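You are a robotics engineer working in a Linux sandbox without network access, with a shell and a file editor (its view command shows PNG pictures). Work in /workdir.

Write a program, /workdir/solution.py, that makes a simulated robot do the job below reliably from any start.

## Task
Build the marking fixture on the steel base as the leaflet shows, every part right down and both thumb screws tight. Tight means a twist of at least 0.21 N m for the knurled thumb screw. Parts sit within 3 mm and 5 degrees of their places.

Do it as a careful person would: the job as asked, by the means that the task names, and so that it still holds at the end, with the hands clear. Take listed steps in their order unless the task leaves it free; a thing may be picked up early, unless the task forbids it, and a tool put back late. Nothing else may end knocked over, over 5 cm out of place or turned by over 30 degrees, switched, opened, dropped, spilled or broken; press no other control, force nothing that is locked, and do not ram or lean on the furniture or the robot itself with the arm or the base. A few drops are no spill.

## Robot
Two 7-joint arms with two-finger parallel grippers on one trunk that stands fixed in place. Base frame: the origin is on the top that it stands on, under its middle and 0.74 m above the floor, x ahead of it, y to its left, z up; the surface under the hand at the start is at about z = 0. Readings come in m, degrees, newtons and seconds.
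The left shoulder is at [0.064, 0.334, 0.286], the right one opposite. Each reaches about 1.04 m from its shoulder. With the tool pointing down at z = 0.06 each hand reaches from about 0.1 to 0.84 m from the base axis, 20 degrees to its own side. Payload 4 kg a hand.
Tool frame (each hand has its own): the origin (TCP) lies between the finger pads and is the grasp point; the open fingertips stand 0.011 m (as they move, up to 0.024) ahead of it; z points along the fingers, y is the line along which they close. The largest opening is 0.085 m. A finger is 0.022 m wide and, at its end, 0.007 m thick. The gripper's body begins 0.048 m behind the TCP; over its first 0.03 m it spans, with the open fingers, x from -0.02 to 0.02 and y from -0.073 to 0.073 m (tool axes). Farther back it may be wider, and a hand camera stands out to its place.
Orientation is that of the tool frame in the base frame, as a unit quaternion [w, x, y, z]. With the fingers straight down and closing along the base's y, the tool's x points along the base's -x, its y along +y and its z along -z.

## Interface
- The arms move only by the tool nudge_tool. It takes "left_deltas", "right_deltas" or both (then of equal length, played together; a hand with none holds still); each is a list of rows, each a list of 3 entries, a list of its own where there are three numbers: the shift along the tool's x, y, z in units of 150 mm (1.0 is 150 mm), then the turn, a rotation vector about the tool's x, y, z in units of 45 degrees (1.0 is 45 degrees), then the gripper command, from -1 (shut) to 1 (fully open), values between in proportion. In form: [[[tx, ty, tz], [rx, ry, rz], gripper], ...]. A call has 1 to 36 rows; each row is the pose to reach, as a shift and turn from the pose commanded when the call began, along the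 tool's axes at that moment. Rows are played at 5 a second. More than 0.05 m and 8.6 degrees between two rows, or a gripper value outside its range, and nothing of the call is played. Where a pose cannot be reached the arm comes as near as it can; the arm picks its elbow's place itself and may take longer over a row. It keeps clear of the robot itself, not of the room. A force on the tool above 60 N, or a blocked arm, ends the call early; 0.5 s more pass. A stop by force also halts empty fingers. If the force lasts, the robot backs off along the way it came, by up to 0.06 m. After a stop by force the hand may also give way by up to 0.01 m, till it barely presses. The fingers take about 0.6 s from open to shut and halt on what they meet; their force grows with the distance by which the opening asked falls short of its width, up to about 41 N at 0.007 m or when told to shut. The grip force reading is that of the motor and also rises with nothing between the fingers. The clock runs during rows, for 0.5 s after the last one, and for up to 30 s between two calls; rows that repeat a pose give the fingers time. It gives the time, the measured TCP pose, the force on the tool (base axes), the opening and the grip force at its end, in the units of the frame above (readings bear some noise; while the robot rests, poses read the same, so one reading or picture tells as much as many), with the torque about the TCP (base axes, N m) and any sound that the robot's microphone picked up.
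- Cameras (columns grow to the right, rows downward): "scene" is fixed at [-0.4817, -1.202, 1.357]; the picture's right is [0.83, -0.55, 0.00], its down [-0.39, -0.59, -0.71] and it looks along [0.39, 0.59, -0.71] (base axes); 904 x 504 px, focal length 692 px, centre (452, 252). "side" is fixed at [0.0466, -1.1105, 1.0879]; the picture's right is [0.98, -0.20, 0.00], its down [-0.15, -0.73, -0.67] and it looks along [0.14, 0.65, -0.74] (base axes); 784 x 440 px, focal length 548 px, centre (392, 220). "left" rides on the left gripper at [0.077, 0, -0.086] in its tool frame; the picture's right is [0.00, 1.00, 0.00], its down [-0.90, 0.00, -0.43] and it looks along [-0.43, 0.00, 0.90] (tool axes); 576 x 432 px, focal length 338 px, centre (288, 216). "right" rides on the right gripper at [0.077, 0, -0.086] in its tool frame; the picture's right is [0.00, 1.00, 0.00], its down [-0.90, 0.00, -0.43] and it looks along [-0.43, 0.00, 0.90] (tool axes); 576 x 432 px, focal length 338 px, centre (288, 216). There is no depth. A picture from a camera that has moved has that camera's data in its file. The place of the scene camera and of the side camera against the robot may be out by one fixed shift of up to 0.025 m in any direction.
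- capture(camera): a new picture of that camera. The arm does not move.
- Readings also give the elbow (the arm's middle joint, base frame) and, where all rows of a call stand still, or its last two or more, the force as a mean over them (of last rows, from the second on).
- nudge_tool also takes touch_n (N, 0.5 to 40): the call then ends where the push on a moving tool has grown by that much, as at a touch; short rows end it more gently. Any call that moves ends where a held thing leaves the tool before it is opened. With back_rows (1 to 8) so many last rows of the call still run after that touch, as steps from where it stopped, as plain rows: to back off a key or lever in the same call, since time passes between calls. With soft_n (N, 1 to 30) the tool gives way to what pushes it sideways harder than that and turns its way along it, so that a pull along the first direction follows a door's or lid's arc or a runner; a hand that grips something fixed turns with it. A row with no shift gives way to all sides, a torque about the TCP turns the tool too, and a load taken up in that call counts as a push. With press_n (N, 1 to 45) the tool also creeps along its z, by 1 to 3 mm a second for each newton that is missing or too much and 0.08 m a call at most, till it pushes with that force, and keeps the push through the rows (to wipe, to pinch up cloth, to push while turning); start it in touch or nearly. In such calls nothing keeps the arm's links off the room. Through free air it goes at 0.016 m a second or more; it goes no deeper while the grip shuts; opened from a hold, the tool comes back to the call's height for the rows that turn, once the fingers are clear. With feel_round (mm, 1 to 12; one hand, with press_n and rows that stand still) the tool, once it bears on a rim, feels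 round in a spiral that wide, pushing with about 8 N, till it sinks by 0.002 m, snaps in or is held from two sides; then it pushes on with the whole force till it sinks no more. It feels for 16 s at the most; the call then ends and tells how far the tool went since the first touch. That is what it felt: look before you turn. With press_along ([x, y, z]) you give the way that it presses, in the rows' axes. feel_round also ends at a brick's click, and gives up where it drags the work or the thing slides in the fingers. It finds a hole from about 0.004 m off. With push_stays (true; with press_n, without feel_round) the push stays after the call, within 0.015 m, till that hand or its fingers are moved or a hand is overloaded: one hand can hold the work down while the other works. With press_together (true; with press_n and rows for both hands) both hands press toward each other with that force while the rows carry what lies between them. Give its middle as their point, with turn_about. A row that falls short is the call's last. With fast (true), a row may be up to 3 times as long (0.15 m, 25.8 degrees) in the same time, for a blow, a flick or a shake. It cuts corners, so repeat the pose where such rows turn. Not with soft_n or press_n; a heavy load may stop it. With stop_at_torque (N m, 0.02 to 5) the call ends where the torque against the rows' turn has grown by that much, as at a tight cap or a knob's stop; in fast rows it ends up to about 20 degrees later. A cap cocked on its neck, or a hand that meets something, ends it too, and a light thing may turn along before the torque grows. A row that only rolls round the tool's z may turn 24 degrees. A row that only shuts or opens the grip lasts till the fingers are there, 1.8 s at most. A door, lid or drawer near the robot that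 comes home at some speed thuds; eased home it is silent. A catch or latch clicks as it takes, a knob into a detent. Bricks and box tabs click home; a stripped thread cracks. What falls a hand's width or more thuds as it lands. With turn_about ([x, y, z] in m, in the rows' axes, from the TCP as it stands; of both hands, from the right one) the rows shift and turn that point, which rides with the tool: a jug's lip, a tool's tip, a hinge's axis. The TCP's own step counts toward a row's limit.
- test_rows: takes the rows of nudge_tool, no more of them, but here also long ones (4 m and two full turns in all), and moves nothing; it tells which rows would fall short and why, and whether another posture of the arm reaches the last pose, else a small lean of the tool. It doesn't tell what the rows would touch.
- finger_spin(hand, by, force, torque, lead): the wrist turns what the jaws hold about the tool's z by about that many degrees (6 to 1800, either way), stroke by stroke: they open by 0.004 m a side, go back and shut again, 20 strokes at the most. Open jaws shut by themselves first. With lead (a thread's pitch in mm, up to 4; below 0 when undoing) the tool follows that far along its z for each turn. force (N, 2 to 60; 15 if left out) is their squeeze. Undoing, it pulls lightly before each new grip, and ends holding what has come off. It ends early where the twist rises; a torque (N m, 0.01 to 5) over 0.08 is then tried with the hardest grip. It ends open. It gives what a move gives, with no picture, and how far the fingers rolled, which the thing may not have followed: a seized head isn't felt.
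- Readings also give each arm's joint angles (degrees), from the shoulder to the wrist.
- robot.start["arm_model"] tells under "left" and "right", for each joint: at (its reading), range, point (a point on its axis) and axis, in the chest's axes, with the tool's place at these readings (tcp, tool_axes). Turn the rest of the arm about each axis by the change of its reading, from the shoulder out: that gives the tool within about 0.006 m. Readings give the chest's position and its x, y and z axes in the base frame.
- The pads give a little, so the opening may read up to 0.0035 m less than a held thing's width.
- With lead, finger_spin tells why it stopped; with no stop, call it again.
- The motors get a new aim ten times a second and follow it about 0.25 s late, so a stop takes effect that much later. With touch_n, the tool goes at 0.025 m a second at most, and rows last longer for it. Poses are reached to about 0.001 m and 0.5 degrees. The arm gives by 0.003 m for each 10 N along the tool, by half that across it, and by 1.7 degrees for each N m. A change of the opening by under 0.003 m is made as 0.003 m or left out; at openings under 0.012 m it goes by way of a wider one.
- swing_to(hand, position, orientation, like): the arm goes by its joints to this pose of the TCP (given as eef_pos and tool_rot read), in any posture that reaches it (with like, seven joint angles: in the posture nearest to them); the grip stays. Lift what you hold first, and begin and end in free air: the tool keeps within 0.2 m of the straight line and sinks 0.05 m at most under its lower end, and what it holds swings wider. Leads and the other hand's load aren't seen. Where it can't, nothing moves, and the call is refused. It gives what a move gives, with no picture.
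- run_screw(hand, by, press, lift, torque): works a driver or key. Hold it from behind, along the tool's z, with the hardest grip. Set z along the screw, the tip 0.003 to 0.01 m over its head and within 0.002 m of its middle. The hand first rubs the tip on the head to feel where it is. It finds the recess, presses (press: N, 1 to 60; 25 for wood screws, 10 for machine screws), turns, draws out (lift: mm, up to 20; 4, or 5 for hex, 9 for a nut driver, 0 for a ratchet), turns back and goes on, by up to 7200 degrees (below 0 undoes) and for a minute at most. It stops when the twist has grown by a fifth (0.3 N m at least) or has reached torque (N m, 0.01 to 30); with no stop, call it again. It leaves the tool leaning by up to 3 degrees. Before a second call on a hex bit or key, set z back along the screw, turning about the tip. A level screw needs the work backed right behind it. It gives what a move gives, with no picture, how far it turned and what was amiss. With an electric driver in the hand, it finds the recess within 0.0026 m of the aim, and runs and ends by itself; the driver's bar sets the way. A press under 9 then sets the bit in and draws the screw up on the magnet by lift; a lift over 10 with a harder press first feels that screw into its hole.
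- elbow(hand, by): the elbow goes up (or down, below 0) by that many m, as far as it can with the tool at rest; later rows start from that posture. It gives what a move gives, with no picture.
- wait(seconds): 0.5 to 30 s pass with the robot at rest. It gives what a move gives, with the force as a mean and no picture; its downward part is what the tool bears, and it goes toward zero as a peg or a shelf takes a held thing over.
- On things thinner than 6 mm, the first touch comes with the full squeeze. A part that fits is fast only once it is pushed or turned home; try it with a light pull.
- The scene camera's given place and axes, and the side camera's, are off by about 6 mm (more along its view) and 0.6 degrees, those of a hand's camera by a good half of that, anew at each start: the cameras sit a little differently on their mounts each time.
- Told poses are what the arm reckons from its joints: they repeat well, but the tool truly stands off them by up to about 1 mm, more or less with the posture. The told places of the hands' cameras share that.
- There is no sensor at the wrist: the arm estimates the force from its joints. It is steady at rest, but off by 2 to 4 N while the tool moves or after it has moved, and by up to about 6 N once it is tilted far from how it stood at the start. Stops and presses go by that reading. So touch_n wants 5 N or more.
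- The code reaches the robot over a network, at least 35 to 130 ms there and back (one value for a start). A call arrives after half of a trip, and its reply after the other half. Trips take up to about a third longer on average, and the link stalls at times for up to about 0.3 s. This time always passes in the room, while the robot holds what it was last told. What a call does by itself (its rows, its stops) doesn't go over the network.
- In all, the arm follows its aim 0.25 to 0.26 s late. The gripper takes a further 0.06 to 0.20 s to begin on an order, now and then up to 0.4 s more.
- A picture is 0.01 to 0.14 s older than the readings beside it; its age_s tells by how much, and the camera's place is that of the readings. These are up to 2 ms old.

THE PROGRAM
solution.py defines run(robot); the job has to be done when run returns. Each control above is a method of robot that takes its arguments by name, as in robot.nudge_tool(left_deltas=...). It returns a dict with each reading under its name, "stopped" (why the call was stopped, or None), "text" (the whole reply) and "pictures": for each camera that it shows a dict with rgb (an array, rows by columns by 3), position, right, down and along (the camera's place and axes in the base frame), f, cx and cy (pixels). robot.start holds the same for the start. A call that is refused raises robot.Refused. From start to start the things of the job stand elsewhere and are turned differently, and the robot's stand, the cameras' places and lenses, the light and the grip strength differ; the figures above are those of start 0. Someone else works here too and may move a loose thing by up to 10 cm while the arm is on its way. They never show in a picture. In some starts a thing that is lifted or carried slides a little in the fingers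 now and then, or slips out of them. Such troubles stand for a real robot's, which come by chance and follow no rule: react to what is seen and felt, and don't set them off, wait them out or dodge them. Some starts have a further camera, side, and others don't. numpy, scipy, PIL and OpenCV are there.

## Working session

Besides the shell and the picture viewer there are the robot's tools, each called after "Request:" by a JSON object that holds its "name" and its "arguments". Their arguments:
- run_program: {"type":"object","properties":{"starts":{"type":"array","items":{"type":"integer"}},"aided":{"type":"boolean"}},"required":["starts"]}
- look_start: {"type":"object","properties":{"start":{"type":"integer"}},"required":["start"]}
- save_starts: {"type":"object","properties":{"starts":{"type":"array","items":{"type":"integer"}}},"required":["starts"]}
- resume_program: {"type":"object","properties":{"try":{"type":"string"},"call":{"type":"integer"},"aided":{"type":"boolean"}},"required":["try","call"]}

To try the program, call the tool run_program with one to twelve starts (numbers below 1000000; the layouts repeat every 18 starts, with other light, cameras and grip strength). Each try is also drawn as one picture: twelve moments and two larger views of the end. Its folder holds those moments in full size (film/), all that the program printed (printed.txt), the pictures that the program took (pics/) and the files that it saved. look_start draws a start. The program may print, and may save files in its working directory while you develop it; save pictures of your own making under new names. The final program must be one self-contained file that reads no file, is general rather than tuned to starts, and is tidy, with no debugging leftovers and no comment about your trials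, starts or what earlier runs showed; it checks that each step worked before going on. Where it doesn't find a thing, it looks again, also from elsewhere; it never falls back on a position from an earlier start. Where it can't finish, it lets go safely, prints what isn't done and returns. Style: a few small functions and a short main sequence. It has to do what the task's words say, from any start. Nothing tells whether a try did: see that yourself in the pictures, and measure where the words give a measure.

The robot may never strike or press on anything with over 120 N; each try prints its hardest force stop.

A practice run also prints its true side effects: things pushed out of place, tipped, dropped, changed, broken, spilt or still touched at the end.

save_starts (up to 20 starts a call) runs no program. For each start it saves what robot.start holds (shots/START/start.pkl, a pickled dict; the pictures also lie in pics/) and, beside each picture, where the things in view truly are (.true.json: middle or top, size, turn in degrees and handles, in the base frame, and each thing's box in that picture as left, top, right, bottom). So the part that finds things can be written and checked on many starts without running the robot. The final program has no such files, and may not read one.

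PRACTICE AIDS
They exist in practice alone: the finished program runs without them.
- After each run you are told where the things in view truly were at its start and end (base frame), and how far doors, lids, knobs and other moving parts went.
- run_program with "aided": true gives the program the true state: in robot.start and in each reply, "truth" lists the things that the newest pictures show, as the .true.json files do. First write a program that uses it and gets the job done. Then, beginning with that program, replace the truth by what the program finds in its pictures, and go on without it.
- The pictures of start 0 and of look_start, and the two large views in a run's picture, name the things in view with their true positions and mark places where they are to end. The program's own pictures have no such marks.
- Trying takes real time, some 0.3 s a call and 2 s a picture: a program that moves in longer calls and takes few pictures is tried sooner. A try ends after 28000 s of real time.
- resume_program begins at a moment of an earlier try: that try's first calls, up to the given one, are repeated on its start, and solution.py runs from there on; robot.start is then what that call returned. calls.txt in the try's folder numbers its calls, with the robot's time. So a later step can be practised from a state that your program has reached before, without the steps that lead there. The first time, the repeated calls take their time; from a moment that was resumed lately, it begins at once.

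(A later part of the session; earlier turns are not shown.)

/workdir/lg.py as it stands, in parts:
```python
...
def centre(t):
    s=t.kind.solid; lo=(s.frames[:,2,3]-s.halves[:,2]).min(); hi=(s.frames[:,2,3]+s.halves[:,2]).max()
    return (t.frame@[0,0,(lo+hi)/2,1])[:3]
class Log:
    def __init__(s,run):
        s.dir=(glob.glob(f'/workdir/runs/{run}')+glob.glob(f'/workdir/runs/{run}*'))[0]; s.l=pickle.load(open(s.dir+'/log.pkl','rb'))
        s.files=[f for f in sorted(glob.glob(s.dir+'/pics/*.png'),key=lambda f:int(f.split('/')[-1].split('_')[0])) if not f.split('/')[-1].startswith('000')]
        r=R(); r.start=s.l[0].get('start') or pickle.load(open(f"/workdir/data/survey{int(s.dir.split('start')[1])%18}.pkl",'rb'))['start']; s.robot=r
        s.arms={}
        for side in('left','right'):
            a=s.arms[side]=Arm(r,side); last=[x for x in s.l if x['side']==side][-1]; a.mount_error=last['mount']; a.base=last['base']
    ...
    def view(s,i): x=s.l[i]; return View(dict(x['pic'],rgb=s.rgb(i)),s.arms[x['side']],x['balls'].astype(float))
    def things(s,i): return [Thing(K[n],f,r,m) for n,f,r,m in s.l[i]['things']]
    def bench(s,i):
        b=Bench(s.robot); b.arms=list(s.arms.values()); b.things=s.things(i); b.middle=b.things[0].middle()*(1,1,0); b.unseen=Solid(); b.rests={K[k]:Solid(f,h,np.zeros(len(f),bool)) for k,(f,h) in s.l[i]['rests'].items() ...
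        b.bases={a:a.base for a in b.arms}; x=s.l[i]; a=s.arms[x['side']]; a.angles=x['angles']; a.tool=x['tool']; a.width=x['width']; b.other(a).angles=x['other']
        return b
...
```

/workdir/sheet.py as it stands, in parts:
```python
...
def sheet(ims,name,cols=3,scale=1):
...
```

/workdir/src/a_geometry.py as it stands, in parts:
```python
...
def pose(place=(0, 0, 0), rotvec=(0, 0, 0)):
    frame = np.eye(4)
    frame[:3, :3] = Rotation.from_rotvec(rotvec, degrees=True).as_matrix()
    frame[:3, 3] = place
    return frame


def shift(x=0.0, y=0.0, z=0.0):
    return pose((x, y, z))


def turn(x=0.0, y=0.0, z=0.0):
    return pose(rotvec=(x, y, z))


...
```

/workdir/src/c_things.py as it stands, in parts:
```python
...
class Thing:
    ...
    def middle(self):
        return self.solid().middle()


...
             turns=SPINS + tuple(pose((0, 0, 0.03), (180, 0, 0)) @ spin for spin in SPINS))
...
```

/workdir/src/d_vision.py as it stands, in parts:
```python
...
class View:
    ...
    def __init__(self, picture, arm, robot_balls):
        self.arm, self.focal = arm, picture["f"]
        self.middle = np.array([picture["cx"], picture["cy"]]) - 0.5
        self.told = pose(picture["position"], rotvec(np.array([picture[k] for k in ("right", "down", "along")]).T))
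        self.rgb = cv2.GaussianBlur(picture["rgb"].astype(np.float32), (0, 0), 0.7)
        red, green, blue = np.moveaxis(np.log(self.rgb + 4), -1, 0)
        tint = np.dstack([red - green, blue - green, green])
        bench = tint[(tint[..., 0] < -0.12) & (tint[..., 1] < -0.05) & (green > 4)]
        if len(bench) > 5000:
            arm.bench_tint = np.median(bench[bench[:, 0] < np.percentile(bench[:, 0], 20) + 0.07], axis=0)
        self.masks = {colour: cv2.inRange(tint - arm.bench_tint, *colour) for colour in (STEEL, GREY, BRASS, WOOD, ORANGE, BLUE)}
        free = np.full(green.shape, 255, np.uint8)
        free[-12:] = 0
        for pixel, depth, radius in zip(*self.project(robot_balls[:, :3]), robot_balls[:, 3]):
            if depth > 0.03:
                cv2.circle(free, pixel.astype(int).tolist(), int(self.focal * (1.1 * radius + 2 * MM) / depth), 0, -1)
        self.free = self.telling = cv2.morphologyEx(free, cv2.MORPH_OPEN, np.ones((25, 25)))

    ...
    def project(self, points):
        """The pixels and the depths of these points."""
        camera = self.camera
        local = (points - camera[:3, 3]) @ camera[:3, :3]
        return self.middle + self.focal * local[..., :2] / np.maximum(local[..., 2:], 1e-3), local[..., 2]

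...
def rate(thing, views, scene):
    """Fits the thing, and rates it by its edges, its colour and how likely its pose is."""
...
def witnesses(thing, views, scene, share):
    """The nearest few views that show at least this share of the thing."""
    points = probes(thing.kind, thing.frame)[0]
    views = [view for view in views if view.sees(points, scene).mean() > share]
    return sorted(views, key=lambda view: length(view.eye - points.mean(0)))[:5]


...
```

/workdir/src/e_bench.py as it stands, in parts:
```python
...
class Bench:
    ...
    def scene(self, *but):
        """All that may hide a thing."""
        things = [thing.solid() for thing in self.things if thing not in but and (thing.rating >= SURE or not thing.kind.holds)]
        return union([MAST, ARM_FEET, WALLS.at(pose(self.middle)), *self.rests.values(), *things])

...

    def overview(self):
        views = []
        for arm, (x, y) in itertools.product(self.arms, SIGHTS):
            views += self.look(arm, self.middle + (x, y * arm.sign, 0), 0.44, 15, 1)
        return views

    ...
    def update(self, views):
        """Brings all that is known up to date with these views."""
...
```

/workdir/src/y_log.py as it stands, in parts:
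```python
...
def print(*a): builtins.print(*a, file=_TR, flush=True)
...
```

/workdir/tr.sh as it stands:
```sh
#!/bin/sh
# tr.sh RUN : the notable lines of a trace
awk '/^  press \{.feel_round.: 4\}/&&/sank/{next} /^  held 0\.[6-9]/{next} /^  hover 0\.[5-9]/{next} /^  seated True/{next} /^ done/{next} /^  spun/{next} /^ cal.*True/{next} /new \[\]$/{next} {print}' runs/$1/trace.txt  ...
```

```bash
cd /workdir && ./tr.sh 022_start30 170 | sed -n '/STEP grooved post (45, -120)/,$p' | head -24; cat > /tmp/d.py <<'E'
import sys; sys.path.insert(0,'/workdir')
from lg import *
ims=[]
for run,ps in (('022_start19',[(0.371,0.003),(0.212,-0.336)]),('022_start24',[(0.171,-0.176)]),('022_start35',[(0.125,-0.181)]),('022_start21',[(0.423,-0.116)]),('022_start34',[(0.511,-0.4)])):
    L=Log(run); ids=[i for i,x in enumerate(L.l) if 'overview' in x['tag']][:12]; views=[L.view(i) for i in ids]; b=L.bench(22); kind=SCREW if '34' in run else DOWEL
    b.things=b.things[:1]; b.rests={}; b.update(views)
    for p in ps:
        t=Thing(kind,pose((*p,0))) if kind is DOWEL else Thing(kind,pose((*p,0.014))@turn(x=90)@shift(z=-0.02)); sc=b.scene(); w=witnesses(t,views,sc,0.3); r=rate(t,w,sc) if w else None
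        print(run,p,len(w),r,getattr(t,'dbg',None),[(x.kind.name,centre(x).round(2),round(x.rating,2)) for x in b.leads+b.things if x.kind is kind])
        row=[]
        for v in w[:4]:
            u=v.project(t.middle()[None])[0][0]; cut=lambda im: cv2.resize(cv2.getRectSubPix(im.astype('u1'),(50,50),tuple(map(float,u))),(150,150),interpolation=cv2.INTER_NEAREST)
            row+=[cut(v.rgb),cut(v.masks[kind.colour]//2+v.telling//4)]
        ims+=row+[np.zeros((150,150),'u1')]*(8-len(row))
sheet(ims,'t',8)
E
OMP_NUM_THREADS=1 python /tmp/d.py | sed 's/array//g; s/np.float64//g; s/np.float32//g'
```

```text
STEP grooved post (45, -120) [t2608 v176]
 update [t2637 v179] 3 new [post [384  30  10] t90 h174 r0.71]
 part post [384  30  10] t90 h174 r0.71 err [ 0.8 -0.8 -0. ] true t90 y-6.0
grooved post: there is no room to take the grooved post
 update [t2671 v182] 3 new [post [384  30  10] t90 h174 r0.65]
 part post [384  30  10] t90 h174 r0.65 err [ 1.1 -0.8 -0. ] true t90 y-6.0
grooved post: there is no room to take the grooved post
 update [t2701 v185] 3 new [post [384  30  10] t90 h174 r0.67]
 part post [384  30  10] t90 h174 r0.67 err [ 1.1 -0.8 -0. ] true t90 y-6.0
grooved post: there is no room to take the grooved post
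 update [t2736 v188] 3 new [post [384  30  10] t90 h-6 r0.76]
 part post [384  30  10] t90 h-6 r0.76 err [ 1.  -0.9 -0. ] true t90 y-6.0
grooved post: there is no room to take the grooved post
 update [t2767 v191] 3 new [post [384  30  10] t90 h174 r0.63]
 part post [384  30  10] t90 h174 r0.63 err [ 1.  -0.8 -0. ] true t90 y-6.0
grooved post: there is no room to take the grooved post
 update [t2798 v194] 3 new [post [384  30  10] t90 h-6 r0.74]
 part post [384  30  10] t90 h-6 r0.74 err [ 1.2 -0.7 -0. ] true t90 y-6.0
grooved post: there is no room to take the grooved post
 update [t2837 v197] 3 new [post [384  30  10] t90 h-6 r0.70]
 part post [384  30  10] t90 h-6 r0.70 err [ 1.1 -0.9 -0. ] true t90 y-6.0
grooved post: there is no room to take the grooved post
 update [t2872 v200] 3 new [post [384  30  10] t90 h175 r0.75]
 part post [384  30  10] t90 h175 r0.75 err [ 1.1 -0.6 -0. ] true t90 y-6.0
022_start19 (0.371, 0.003) 4 0.6731528653324701 (0.81, 0.53, 0.0) [('dowel', ([0.09, 0.29, 0.02]), (0.47)), ('dowel', ([ 0.38, -0.17,  0.02]), (0.31)), ('dowel', ([ 0.21, -0.34,  0.02]), (0.78))]
022_start19 (0.212, -0.336) 2 0.7947969607684924 (0.78, 0.8, 0.0) [('dowel', ([0.09, 0.29, 0.02]), (0.47)), ('dowel', ([ 0.38, -0.17,  0.02]), (0.31)), ('dowel', ([ 0.21, -0.34,  0.02]), (0.78))]
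022_start24 (0.171, -0.176) 0 None None [('dowel', ([0.27, 0.35, 0.04]), (0.37)), ('dowel', ([ 0.17, -0.18,  0.02]), (0.66)), ('dowel', ([ 0.24, -0.36,  0.02]), (0.64))]
022_start35 (0.125, -0.181) 0 None None [('dowel', ([ 0.36, -0.43,  0.01]), (0.5)), ('dowel', ([ 0.22, -0.37,  0.02]), (0.67)), ('dowel', ([ 0.13, -0.18,  0.02]), (0.56))]
022_start21 (0.423, -0.116) 0 None None [('dowel', ([ 0.77, -0.07,  0.01]), (0.52)), ('dowel', ([ 0.42, -0.12,  0.02]), (0.77)), ('dowel', ([ 0.42, -0.2 ,  0.02]), (0.76))]
022_start34 (0.511, -0.4) 3 0.0621351212800086 (0.34, -0.03, 0.04) [('thumb screw', ([0.45, 0.51, 0.04]), (0.51)), ('thumb screw', ([0.17, 0.46, 0.03]), (0.42)), ('thumb screw', ([ 0.48, -0.48,  0.01]), (0.81)), ('thumb screw', ([ 0.51, -0.4 ,  0.01]), (0.78))]
```

View /workdir/v/t.png

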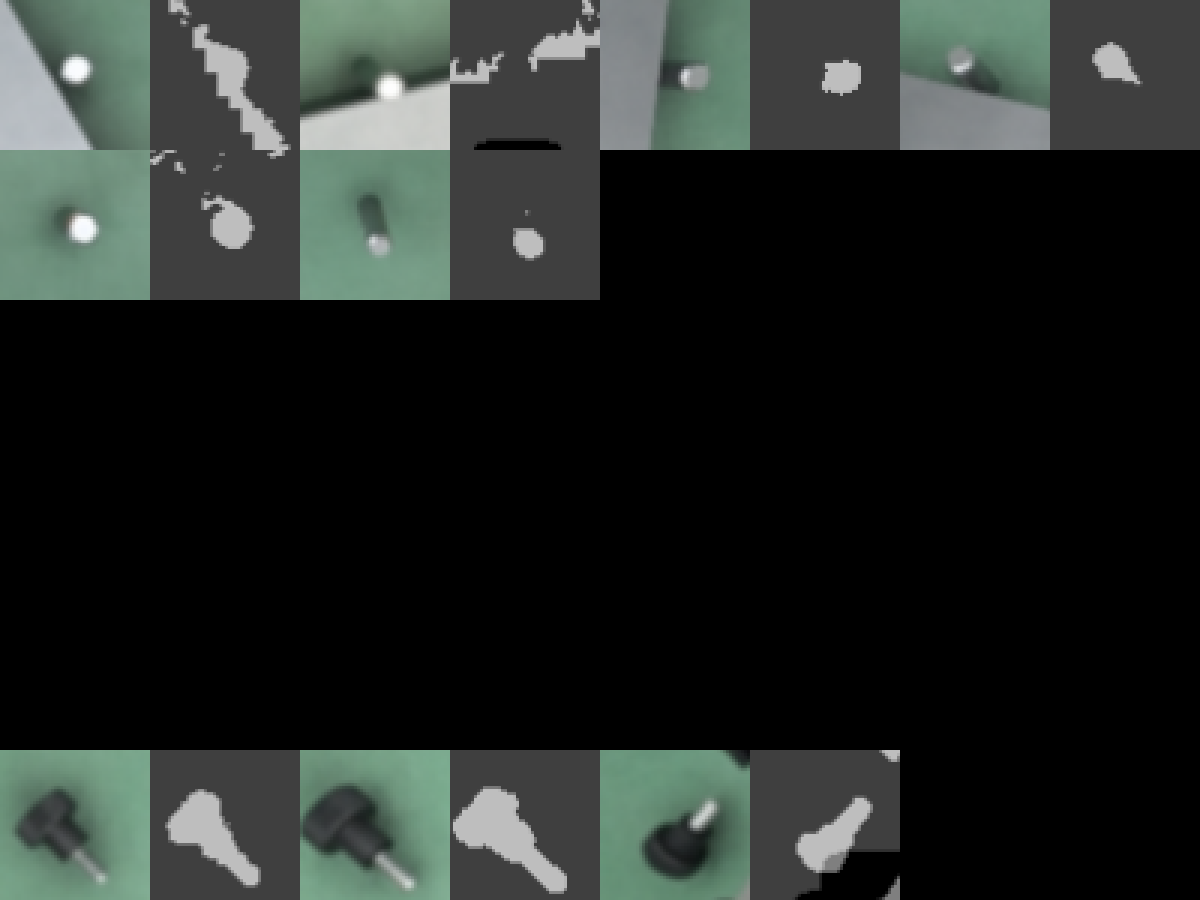

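```bash
cd /workdir && wc -l src/*.py && cat mk.sh && cat src/a_geometry.py src/b_arm.py
```

```text
  165 src/a_geometry.py
  217 src/b_arm.py
  108 src/c_things.py
  305 src/d_vision.py
  182 src/e_bench.py
  178 src/f_grips.py
  219 src/g_skills.py
   52 src/x_dev.py
   33 src/x_survey.py
   83 src/y_log.py
    1 src/z_drop.py
 1543 total
#!/bin/sh
# mk.sh [final]
cd /workdir
if [ "$1" = final ]; then for f in src/[a-g]_*.py; do cat $f; echo; echo; done | grep -v '# DEV' | cat -s > /dev/null; python mkfinal.py
else for f in src/[a-g]_*.py src/y_log.py $1; do cat $f; echo; done > solution.py; fi
python -c "import ast;ast.parse(open('solution.py').read())" && wc -l solution.py
"""Builds the marking fixture on the steel base, in the order of the leaflet.

The hand cameras find every thing by matching its known shape. Each part is taken with a grip that
leaves the hand room both where it lies and where it goes, felt into its place, and checked there.
Lengths are in metres (shapes in millimetres), angles in degrees, poses are 4 x 4 matrices.
"""
import collections
import functools
import itertools
from dataclasses import dataclass, field

import cv2
import numpy as np
from scipy.sparse.csgraph import dijkstra
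from scipy.spatial.transform import Rotation

MM = 0.001
UP = np.array([0.0, 0.0, 1.0])
CHANCE = np.random.default_rng(0)
BOX_LINES = np.array([[np.roll((0, a, b), k), np.roll((1, 0, 0), k)] for k in range(3) for a in (1, -1) for b in (1, -1)])
RIM_LINES = np.array([[(np.cos(a), np.sin(a), z), (-0.13 * np.sin(a), 0.13 * np.cos(a), 0)]
                      for a in np.arange(24) * np.pi / 12 for z in (1, -1)])


class Trouble(Exception):
    """A step did not work."""


class Lost(Trouble):
    """A thing is nowhere to be seen."""


# ---------------------------------------------------------------- poses and solids

def pose(place=(0, 0, 0), rotvec=(0, 0, 0)):
    frame = np.eye(4)
    frame[:3, :3] = Rotation.from_rotvec(rotvec, degrees=True).as_matrix()
    frame[:3, 3] = place
    return frame


def shift(x=0.0, y=0.0, z=0.0):
    return pose((x, y, z))


def turn(x=0.0, y=0.0, z=0.0):
    return pose(rotvec=(x, y, z))


def rotvec(frame):
    return Rotation.from_matrix(frame[..., :3, :3]).as_rotvec(degrees=True)


def apply(frame, points):
    return points @ np.swapaxes(frame[..., :3, :3], -1, -2) + frame[..., None, :3, 3]


def inverse(frame):
    return np.linalg.inv(frame)


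def length(vectors):
    return np.linalg.norm(vectors, axis=-1)


def unit(vectors):
    return vectors / (length(vectors)[..., None] + 1e-12)


def tilt(frame):
    return np.degrees(np.arccos(np.clip(frame[2, 2], -1, 1)))


def turned_about(point, rotation):
    """The motion that turns a thing about this point."""
    return pose(point, rotation) @ pose(-np.asarray(point))


@dataclass
class Solid:
    """A union of boxes and cylinders: their frames, their half sizes and which of them are round."""
    frames: np.ndarray = field(default_factory=lambda: np.zeros((0, 4, 4)))
    halves: np.ndarray = field(default_factory=lambda: np.zeros((0, 3)))
    round: np.ndarray = field(default_factory=lambda: np.zeros(0, bool))

    def __add__(self, other):
        return Solid(*(np.concatenate(pair) for pair in zip(vars(self).values(), vars(other).values())))

    def at(self, frame):
        return Solid(frame @ self.frames, self.halves, self.round)

    def near(self, point, reach):
        """The pieces of the solid that may lie within reach of the point."""
        kept = length(self.frames[:, :3, 3] - point) - length(self.halves) < reach
        return Solid(self.frames[kept], self.halves[kept], self.round[kept])

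    def middle(self):
        return np.average(self.frames[:, :3, 3], 0, self.halves.prod(1))

    def distance(self, points):
        """How far each point lies outside the solid (below 0: inside)."""
        nearest = np.full(points.shape[:-1], np.inf)
        for frame, half, is_round in zip(self.frames, self.halves, self.round):
            x, y, z = np.moveaxis(abs((points - frame[:3, 3]) @ frame[:3, :3]), -1, 0)
            over = np.array([np.hypot(x, y) - half[0], z - half[2]] if is_round else
                            [x - half[0], y - half[1], z - half[2]])
            outside = np.sqrt((np.maximum(over, 0) ** 2).sum(0))
            nearest = np.minimum(nearest, outside + np.minimum(over.max(0), 0))
        return nearest

    def hides(self, eye, points, grow=-0.3 * MM):
        """Whether the solid stands between the eye and each point."""
        back, half = inverse(self.frames), self.halves[..., None] + grow
        start = apply(back, eye[None]).swapaxes(1, 2)
        way = back[:, :3, :3] @ (points - eye).T + 1e-12
        near, far = -start / way - half / abs(way), -start / way + half / abs(way)
        start, way, radius = start[self.round, :2], way[self.round, :2], half[self.round, 0]
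        a, b = (way ** 2).sum(1), (way * start).sum(1)
        square = b * b - a * ((start ** 2).sum(1) - radius ** 2)
        root = np.sign(square) * np.sqrt(abs(square))
        near[self.round, :2], far[self.round, :2] = ((-b - root) / a)[:, None], ((-b + root) / a)[:, None]
        return (np.maximum(near.max(1), 0) < np.minimum(far.min(1), 1)).any(0)

    def lines(self, eye):
        """The solid's edges and outlines as seen from the eye: their middles, and the ways from there to their ends."""
        lines = []
        for frame, half, is_round in zip(self.frames, self.halves, self.round):
            unit_lines = BOX_LINES
            if is_round:
                x, y, _ = (eye - frame[:3, 3]) @ frame[:3, :3]
                sides = np.arctan2(y, x) + np.arccos(min(1, half[0] / np.hypot(x, y))) * np.array([1, -1])
                unit_lines = np.vstack([RIM_LINES, [[(np.cos(a), np.sin(a), 0), UP] for a in sides]])
            unit_lines = unit_lines[(unit_lines[:, 0, half == 0] >= 0).all(1)]
            lines.append(unit_lines * half @ frame[:3, :3].T + [frame[:3, 3], (0, 0, 0)])
        return np.concatenate(lines).swapaxes(0, 1)

    def edges(self, eye=np.ones(3)):
        """Points along these lines, and the way that the line runs at each."""
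        middles, ways = self.lines(eye)
        counts = np.minimum(np.ceil(length(ways) / (1.5 * MM)), 14).astype(int)
        which = np.repeat(np.arange(len(counts)), counts)
        shares = 1 - (2 * (np.cumsum(counts)[which] - np.arange(len(which))) - 1) / counts[which]
        return middles[which] + 0.9 * shares[:, None] * ways[which], unit(ways[which])

    def lowest(self):
        """The height of the solid's lowest point."""
        x, y, z = (abs(self.frames[:, 2, :3]) * self.halves).T
        return (self.frames[:, 2, 3] - z - np.where(self.round, np.hypot(x, y), x + y)).min()


def box(x, y, z, is_round=False):
    """A box between these (low, high) limits, in millimetres."""
    low, high = np.array([x, y, z], float).T * MM
    return Solid(pose((low + high) / 2)[None], (high - low)[None] / 2, np.array([is_round]))


def rod(radius, low, high, x=0, y=0):
    """An upright cylinder, in millimetres."""
    return box((x - radius, x + radius), (y - radius, y + radius), (low, high), True)


def union(solids):
    return sum(solids, Solid())


# ---------------------------------------------------------------- the robot

OPEN = 0.085
DOWN = turn(y=180)
PARKED = np.array([0.0, -30, 0, 55, 0, 95, 0])
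CAMERA = pose((0.077, 0, -0.0865), (-20.0, -20.0, 88.37))
MAST = (rod(57, 0, 50) + rod(40, 50, 85) + box((-120, 78), (-31, 31), (82, 108))
        + rod(20, 0, 800).at(pose((0, 0, 0.09), (0, -16, 0))))
ARM_FEET = union(rod(47, 0, 300, 60, y) + box((-5, 60), (y - 30, y + 30), (0, 130)) for y in (330, -330))


def fingertip(opening):
    """How far the fingertips stand ahead of the TCP at this opening."""
    return np.sqrt(0.0572 ** 2 - (opening / 2 - 0.005) ** 2) - 0.033


@functools.cache
def hand_balls(opening):
    """The hand as balls in the tool frame: rows of x, y, z and radius."""
    side, tip = opening / 2 / MM, fingertip(opening) / MM
    finger = [(x, side + y, tip - z, 0) for x in (-11, -5.5, 0, 5.5, 11)
              for y, z in ((0, 0), (3.5, 0), (7, 0), (0, 7), (13, 7), (0, 14), (13, 14), (0, 22), (14, 22))]
    knuckle, joint = np.array([0, 58, -62 - 0.3 * side, 12]), np.array([0, side + 21, tip - 47, 12])
    links = [*np.linspace(joint, knuckle, 4), (0, side + 8, tip - 32, 7), (0, side + 7, tip - 47, 11),
             (0, side / 2 + 10, tip - 65, 12), (0, 12, -62, 13), (0, 32, -80, 13)]
    finger += [np.add(ball, (x, 0, 0, 0)) for ball in links for x in (-7, 7)]
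    half = finger + [(62, 28, -160, 22), (-42, 6, -100, 17), (-42, 6, -115, 17)]
    body = [(82, 0, -102, 22), (55, 0, -118, 12), (62, 0, -160, 22)] + [(0, 0, -z, 41) for z in range(125, 260, 25)]
    return np.vstack([half, np.multiply(half, (1, -1, 1, 1)), body]) * MM


def clearance(balls, frames, solid):
    """The least gap between the solid and these balls, for each frame that they are put in."""
    return (solid.distance(apply(frames, balls[:, :3])) - balls[:, 3]).min(-1)


class Arm:
    """One arm: its kinematics, its readings and its commands."""

    def __init__(self, robot, side):
        model, chest = robot.start["arm_model"][side], np.array(robot.start["chest position"])
        self.robot, self.side, self.sign, self.opening = robot, side, 1 if side == "left" else -1, OPEN
        self.known_angles, self.limits = np.array(model["at"]), np.array(model["range"])
        self.pivots, self.axes = np.array(model["point"]) + chest, unit(np.array(model["axis"]))
        self.known_tool = pose(model["tcp"] + chest, rotvec(np.array(model["tool_axes"]).T))
        self.mount_error, self.bench_tint = np.zeros(6), np.array([-0.265, -0.16, 4.9])
        self.read(robot.start)

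    def read(self, reply):
        w, *xyz = reply[self.side + "_tool_rot"]
        self.tool = pose(reply[self.side + "_eef_pos"], Rotation.from_quat([*xyz, w]).as_rotvec(degrees=True))
        self.angles = np.array(reply[self.side + "_joint angles"])
        self.force = np.array(reply[self.side + "_contact_force"])
        self.width = reply[self.side + "_width"]
        return reply

    def chain(self, angles):
        """For rows of joint angles: the tool's poses, and each joint's place and axis."""
        frames, pivots, axes = np.tile(np.eye(4), (len(angles), 1, 1)), [], []
        for pivot, axis, change in zip(self.pivots, self.axes, (angles - self.known_angles).T):
            pivots.append(frames[:, :3, :3] @ pivot + frames[:, :3, 3])
            axes.append(frames[:, :3, :3] @ axis)
            step = np.tile(np.eye(4), (len(angles), 1, 1))
            step[:, :3, :3] = Rotation.from_rotvec(change[:, None] * axis, degrees=True).as_matrix()
            step[:, :3, 3] = pivot - step[:, :3, :3] @ pivot
            frames = frames @ step
        return frames @ self.known_tool, np.stack(pivots, 1), np.stack(axes, 1)

    def solve(self, goals, angles, rounds=25):
        """Joint angles near the given ones that reach the goals, and whether they do within the limits."""
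        for _ in range(rounds):
            tools, pivots, axes = self.chain(angles)
            miss = np.hstack([goals[:, :3, 3] - tools[:, :3, 3], 0.3 * np.radians(rotvec(goals @ inverse(tools)))])
            slope = np.concatenate([np.cross(axes, tools[:, None, :3, 3] - pivots), 0.3 * axes], 2)
            normal = slope.swapaxes(1, 2) @ slope + 1e-4 * np.eye(6)
            step = np.degrees(slope @ np.linalg.solve(normal, miss[..., None]))[..., 0]
            angles = angles + step / np.maximum(1, abs(step).max(1, keepdims=True) / 25)
        return angles, length(miss) < MM

    def slack(self, angles):
        return np.minimum(angles - self.limits[:, 0], self.limits[:, 1] - angles).min(-1)

    def postures(self, goals):
        """Several postures for each goal: which goal each is for, and its joint angles."""
        upright = self.chain(np.zeros((1, 7)))[2][0, :, 2]
        wrists = (goals @ shift(z=-0.31))[:, :3, 3] - self.pivots[0]
        seeds = [((heading - swivel) * upright[0], 25, swivel * upright[2], 100, 0, 55, 0)
                 for heading in np.degrees(np.arctan2(wrists[:, 1], wrists[:, 0])) for swivel in (-70, -35, 0, 35, 70)]
        which = np.repeat(np.arange(len(goals)), 5)
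        angles, reached = self.solve(goals[which], np.reshape(seeds, (-1, 7)))
        angles = (angles + 180) % 360 - 180
        good = reached & (self.slack(angles) > 3)
        return which[good], angles[good]

    def links(self, angles):
        """The upper arm and forearm as balls (middles, radii) for rows of joint angles, and the tool's poses."""
        tools, pivots, _ = self.chain(angles)
        runs = [np.linspace(pivots[:, a], pivots[:, b], n, axis=1) for a, b, n in ((1, 3, 8), (3, 5, 7), (5, 6, 4))]
        return np.concatenate(runs, 1), np.repeat([0.06, 0.05, 0.045], [8, 7, 4]), tools

    def balls(self):
        """The arm and its hand as they stand, as balls."""
        (middles,), radii, _ = self.links(self.angles[None])
        hand = hand_balls(self.width)
        return np.vstack([np.c_[middles, radii], np.c_[apply(self.tool, hand[:, :3]), hand[:, 3]]])

    def solid(self, angles):
        """The arm in this posture, as something to keep clear of."""
        (middles,), radii, (tool,) = self.links(angles[None])
        hand = box((-60, 102), (-78, 78), (-180, 25)).at(tool)
        return hand + union(rod(r, -r, r).at(pose(middle)) for middle, r in zip(middles, radii / MM))

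    def gaps(self, angles, room, balls):
        """For rows of joint angles: the gap of the links and that of the hand, to the room and to the arm itself."""
        middles, radii, tools = self.links(angles)
        hand = apply(tools, balls[:, :3])
        links = (room.distance(middles) - radii).min(1)
        wrist = (ARM_FEET.distance(middles[:, 9:]) - radii[9:]).min(1)
        own = (length(hand[:, ::3, None] - middles[:, None, :8]) - radii[:8] - balls[::3, None, 3]).min((1, 2))
        return np.minimum.reduce([links, wrist, own]), ((room + ARM_FEET).distance(hand) - balls[:, 3]).min(1)

    def play(self, goals, **options):
        """Plays these tool poses as rows."""
        steps = inverse(self.tool) @ np.array(goals)
        grip = float(np.clip(2 * self.opening / OPEN - 1, -1, 1))
        rows = [[(step[:3, 3] / 0.15).tolist(), (rotvec(step) / 45).tolist(), grip] for step in steps]
        return self.read(self.robot.nudge_tool(**{self.side + "_deltas": rows}, **options))

    def line(self, goal, stride=0.03, **options):
        """Moves the tool straight to the goal."""
        step = inverse(self.tool) @ goal
        count = int(min(36, 1 + max(length(step[:3, 3]) / stride, length(rotvec(step)) / 7)))
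        shares = np.arange(1, count + 1) / count
        return self.play([self.tool @ pose(step[:3, 3] * s, rotvec(step) * s) for s in shares], **options)

    def grip(self, opening):
        self.opening = opening
        self.play([self.tool] * 3)

    def trace(self, angles):
        """Takes the tool by rows along the curve that it would follow to this posture, and tells whether it got there."""
        tools = self.chain(np.linspace(self.angles, angles, 400))[0]
        steps = inverse(tools[:-1]) @ tools[1:]
        progress = np.cumsum(np.maximum(length(steps[:, :3, 3]) / 0.03, length(rotvec(steps)) / 6)).astype(int)
        goals = tools[[*np.nonzero(np.diff(progress))[0] + 1, -1]]
        for first in range(0, len(goals), 12):
            self.play(goals[first:first + 12])
            if length((self.tool - goals[first:first + 12][-1])[:3, 3]) > 0.01:
                return False
        return True

    def swing(self, angles, may_split=True):
        """Goes by the joints to this posture, by halves or by rows if need be, and tells whether it got there."""
        goal = self.chain(angles[None])[0][0]
        *xyz, w = Rotation.from_matrix(goal[:3, :3]).as_quat().tolist()
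        try:
            reply = self.read(self.robot.swing_to(hand=self.side, position=goal[:3, 3].tolist(),
                                                  orientation=[w, *xyz], like=angles.tolist()))
        except self.robot.Refused:
            print("   REFUSED", may_split, self.angles.round(), angles.round())  # DEV
            halves = ((self.angles + angles) / 2, angles)
            return all(self.swing(half, False) for half in halves) if may_split else self.trace(angles)
        if abs(self.angles - angles).max() > 30: print("   POSTURE", self.angles.round(), angles.round())  # DEV
        if reply["stopped"]:
            raise Trouble(reply["stopped"])
        return True


def route(arm, goal, room, balls):
    """Postures that take the arm to the goal posture with room to spare, or None."""
    def gaps(angles):
        return np.minimum(*arm.gaps(angles, room, balls))

    @functools.cache
    def is_clear(start, end):
        count = 2 + int(abs(stops[end] - stops[start]).max() / 3)
        return gaps(np.linspace(stops[start], stops[end], count)).min() > wanted

    ends = np.array([arm.angles, goal])
    wanted = min(0.02, gaps(ends).min() - 3 * MM)
    raised = [arm.solve(shift(z=height) @ arm.chain(ends)[0], ends)[0] for height in (0.07, 0.18)]
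    spread = np.linspace(0.2, 1.5, 150)[:, None] * (25, 15, 25, 15, 25, 20, 30) * CHANCE.normal(size=(150, 7))
    stops = np.vstack([*raised, CHANCE.permutation(np.linspace(*raised[1], 150)) + spread])
    stops = np.vstack([ends, stops[(arm.slack(stops) > 4) & (gaps(stops) > wanted)]])
    costs = length(stops[:, None] - stops) + 20
    for _ in range(250):
        path, onward = [0], dijkstra(costs, indices=1, return_predecessors=True)[1]
        while onward[path[-1]] >= 0:
            path.append(onward[path[-1]])
        blocked = next((leg for leg in zip(path, path[1:]) if not is_clear(*leg)), None)
        if blocked is None:
            return stops[path[1:]] if path[1:] else None
        costs[blocked] = costs[blocked[::-1]] = np.inf
    return None


def travel(arm, postures, room, balls, least):
    """Takes the arm to the handiest one of these postures that it finds a way to, and tells whether it did."""
    if not len(postures):
        return False
    gaps = np.minimum(*arm.gaps(postures, room, balls))
    costs = length(postures - arm.angles) + 2 * abs(postures[:, 2]) + 4000 * np.maximum(0.05 - gaps, 0)
    for index in [i for i in np.argsort(costs) if gaps[i] > least][:4]:
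        path = route(arm, postures[index], room, balls)
        if path is not None and all(arm.swing(posture) for posture in path):
            return True
    if len(postures) == 1: print("   NOWAY", gaps, arm.angles.round(), postures.round())  # DEV
    return False


def aims(eye, target):
    """Tool poses that put the hand's camera at the eye, looking at the target."""
    along = unit(np.subtract(target, eye))
    lean = unit(np.cross(-UP, along)) * np.degrees(np.arccos(-along[2]))
    return np.array([pose(eye, lean) @ DOWN @ turn(z=roll) @ inverse(CAMERA) for roll in range(0, 360, 15)])
```

```bash
cd /workdir && cat src/c_things.py
```

```text
# ---------------------------------------------------------------- the things

# Colours as limits of log red/green, log blue/green and log brightness, each against the bench top.
STEEL = ((0.05, 0.0, -0.9), (0.37, 0.3, 3))
GREY = ((0.07, -0.03, -5), (0.42, 0.35, 3))
BRASS = ((0.0, -3, -1.5), (0.6, -0.36, 3))
WOOD = ((0.38, -0.35, -0.8), (0.62, -0.05, 1))
ORANGE = ((0.62, -3, -2), (3, -0.4, 2))
BLUE = ((-3, 0.3, -2), (-0.2, 3, 2))
SPINS = tuple(turn(z=angle) for angle in range(0, 360, 15))
HALF_TURNS = SPINS[::12]


@dataclass(eq=False)
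class Kind:
    """A kind of thing. Its shape has its foot at the origin and z up, as it sits in the fixture."""
    name: str
    count: int
    colour: tuple
    solid: Solid
    coloured: Solid = None                            # the piece of it that has the colour
    mirrors: bool = False                             # only its upper side shows the colour
    marks: Solid = field(default_factory=Solid)       # holes and other lines on its faces
    levels: tuple = ()                                # heights (mm) at which a large thing's foot is looked for
    twins: tuple = SPINS[:1]                          # turns that its outline hardly tells apart
    turns: tuple = SPINS                              # turns that make no difference
    holds: tuple = ()                                 # width, lower and upper end (mm), and heading of the faces to grip
    resting: tuple = ()                               # tilts in which it can be set down on the bench
    rest: Solid = field(default_factory=Solid)        # what it stands on at first

    def __post_init__(self):
        self.coloured = self.coloured or self.solid
        self.is_round, self.size = self.solid.round.all(), self.solid.halves.max()


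@dataclass(eq=False)
class Thing:
    kind: Kind
    frame: np.ndarray
    rating: float = 1.0
    mounted: bool = False

    def solid(self):
        return self.kind.solid.at(self.frame)

    def middle(self):
        return self.solid().middle()


def rims(radius, height, places):
    return union(rod(radius, height, height, x, y) for x, y in places)


def slab(width, length_, low, high, x=0, y=0):
    return box((x - width / 2, x + width / 2), (y - length_ / 2, y + length_ / 2), (low, high))


SCREW_HOLES, DOWEL_HOLES, POST_HOLES = ([(x, y), (x, -y)] for x, y in ((-28, 135), (-42, 108), (45, 120)))
SPIGOT_HOLES, PIN_HOLES = [(-28, y) for y in (70, 0, -70)], [(-8, y) for y in (41, -29, -99)]
BASE_MARKS = rims(4.1, 18, SCREW_HOLES) + rims(6.2, 18, DOWEL_HOLES) + union(slab(14.4, 14.4, 18, 18, *at) for at in POST_HOLES)
PLATE_MARKS = rims(4.2, 10, SCREW_HOLES) + rims(6.2, 10, DOWEL_HOLES) + rims(8, 10, SPIGOT_HOLES) + rims(5, 10, PIN_HOLES)
CARD = slab(2, 420, 0, 297).at(pose((-0.096, 0, 0.002), (0, 27, 0)))
BOLTS = union(rod(6, 18, 21, x, y) for x in (60, -60) for y in (160, -160))
PLATE_REST = slab(66, 12, -12, 0, y=100) + slab(66, 12, -12, 0, y=-100) + slab(12, 200, -12, -8)
SHIELD_REST = slab(56, 170, -6, 0) + slab(56, 17, 0, 13, y=76) + slab(56, 17, 0, 13, y=-76)

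BASE = Kind("steel base", 1, STEEL, slab(140, 340, 0, 18), marks=BASE_MARKS, levels=(0,))
LEAFLET = Kind("leaflet", 1, STEEL, CARD + slab(193, 420, 0, 2), slab(16, 420, 0, 15, x=-88), levels=(0,), twins=HALF_TURNS)
SCREW_BLOCK = Kind("screw block", 1, WOOD, slab(110, 210, 0, 16), levels=(0,))
SPIGOT_BLOCK = Kind("spigot block", 1, WOOD, slab(115, 230, 0, 16), levels=(0,))
PLATE = Kind("nest plate", 1, BLUE, slab(58, 300, 0, 10), marks=PLATE_MARKS.at(shift(x=28 * MM)), levels=(12, 0, 24),
             twins=HALF_TURNS, turns=SPINS[:1], holds=((58, 0, 10, 90), (58, 0, 10, 270)), rest=PLATE_REST)
SHIELD = Kind("beam shield", 1, ORANGE, slab(4, 232, 0, 85), levels=(6,), turns=HALF_TURNS, holds=((4, 55, 85, 90),),
              rest=SHIELD_REST)
POST = Kind("grooved post", 2, GREY, slab(14, 14, 0, 15) + slab(24, 20, 15, 85), mirrors=True,
            marks=slab(8.8, 10.8, 85, 85, x=7.6) + slab(0, 4.6, 27, 78, x=12),
            twins=SPINS[::6] + tuple(turn(x=180) @ spin for spin in SPINS[::6]), turns=SPINS[:1],
            holds=((20, 55, 85, 0), (20, 55, 85, 180), (24, 55, 85, 90), (24, 55, 85, 270)), resting=(0, 90))
SPIGOT = Kind("spigot", 3, STEEL, rod(7.8, 0, 10) + rod(24, 10, 20.5) + rod(22.5, 20.5, 22), mirrors=True,
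              marks=rims(4, 22, [(0, 0)]), holds=((48, 10, 21, 0),), resting=(0, 70, 90))
SCREW = Kind("thumb screw", 2, GREY, rod(3, 0, 16) + rod(7.7, 16, 29.5) + rod(13.6, 29.5, 40.3), holds=((28, 29, 40, 0),), resting=(90,))
PIN = Kind("brass pin", 3, BRASS, rod(4.8, 0, 10) + rod(6.5, 10, 37) + rod(5.5, 37, 38), holds=((13, 10, 37, 0),), resting=(0, 90),
           twins=(turn(), turn(x=180)))
DOWEL = Kind("dowel", 2, STEEL, rod(4.5, 0, 30) + rod(6, 1.5, 28.5), mirrors=True, holds=((12, 2, 29, 0),), resting=(0,),
             turns=SPINS + tuple(pose((0, 0, 0.03), (180, 0, 0)) @ spin for spin in SPINS))
LARGE, SMALL = (LEAFLET, SHIELD, PLATE, SPIGOT_BLOCK, SCREW_BLOCK), (POST, SPIGOT, SCREW, PIN, DOWEL)
REGIONS = {LEAFLET: ((0.3, 0), (0.12, 0.15)), SCREW_BLOCK: ((0.08, -0.3), (0.42, 0.3))}


@dataclass
class Step:
    """A part's place on the base: where (mm), its foot's height there, how deep it goes in, and its heading."""
    kind: Kind
    place: tuple
    foot: float
    depth: float
    heading: float = 0

    def seat(self, base):
        return base @ pose(np.array([*self.place, self.foot]) * MM, (0, 0, self.heading))


STEPS = ([Step(DOWEL, at, 3, 15) for at in DOWEL_HOLES] + [Step(PLATE, (-28, 0), 18, 15)]
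         + [Step(SCREW, at, 18, 10) for at in SCREW_HOLES] + [Step(SPIGOT, at, 18, 10) for at in SPIGOT_HOLES]
         + [Step(PIN, at, 18, 10) for at in PIN_HOLES]
         + [Step(POST, POST_HOLES[0], 3, 15, -90), Step(POST, POST_HOLES[1], 3, 15, 90), Step(SHIELD, (45, 0), 30, 58)])
```

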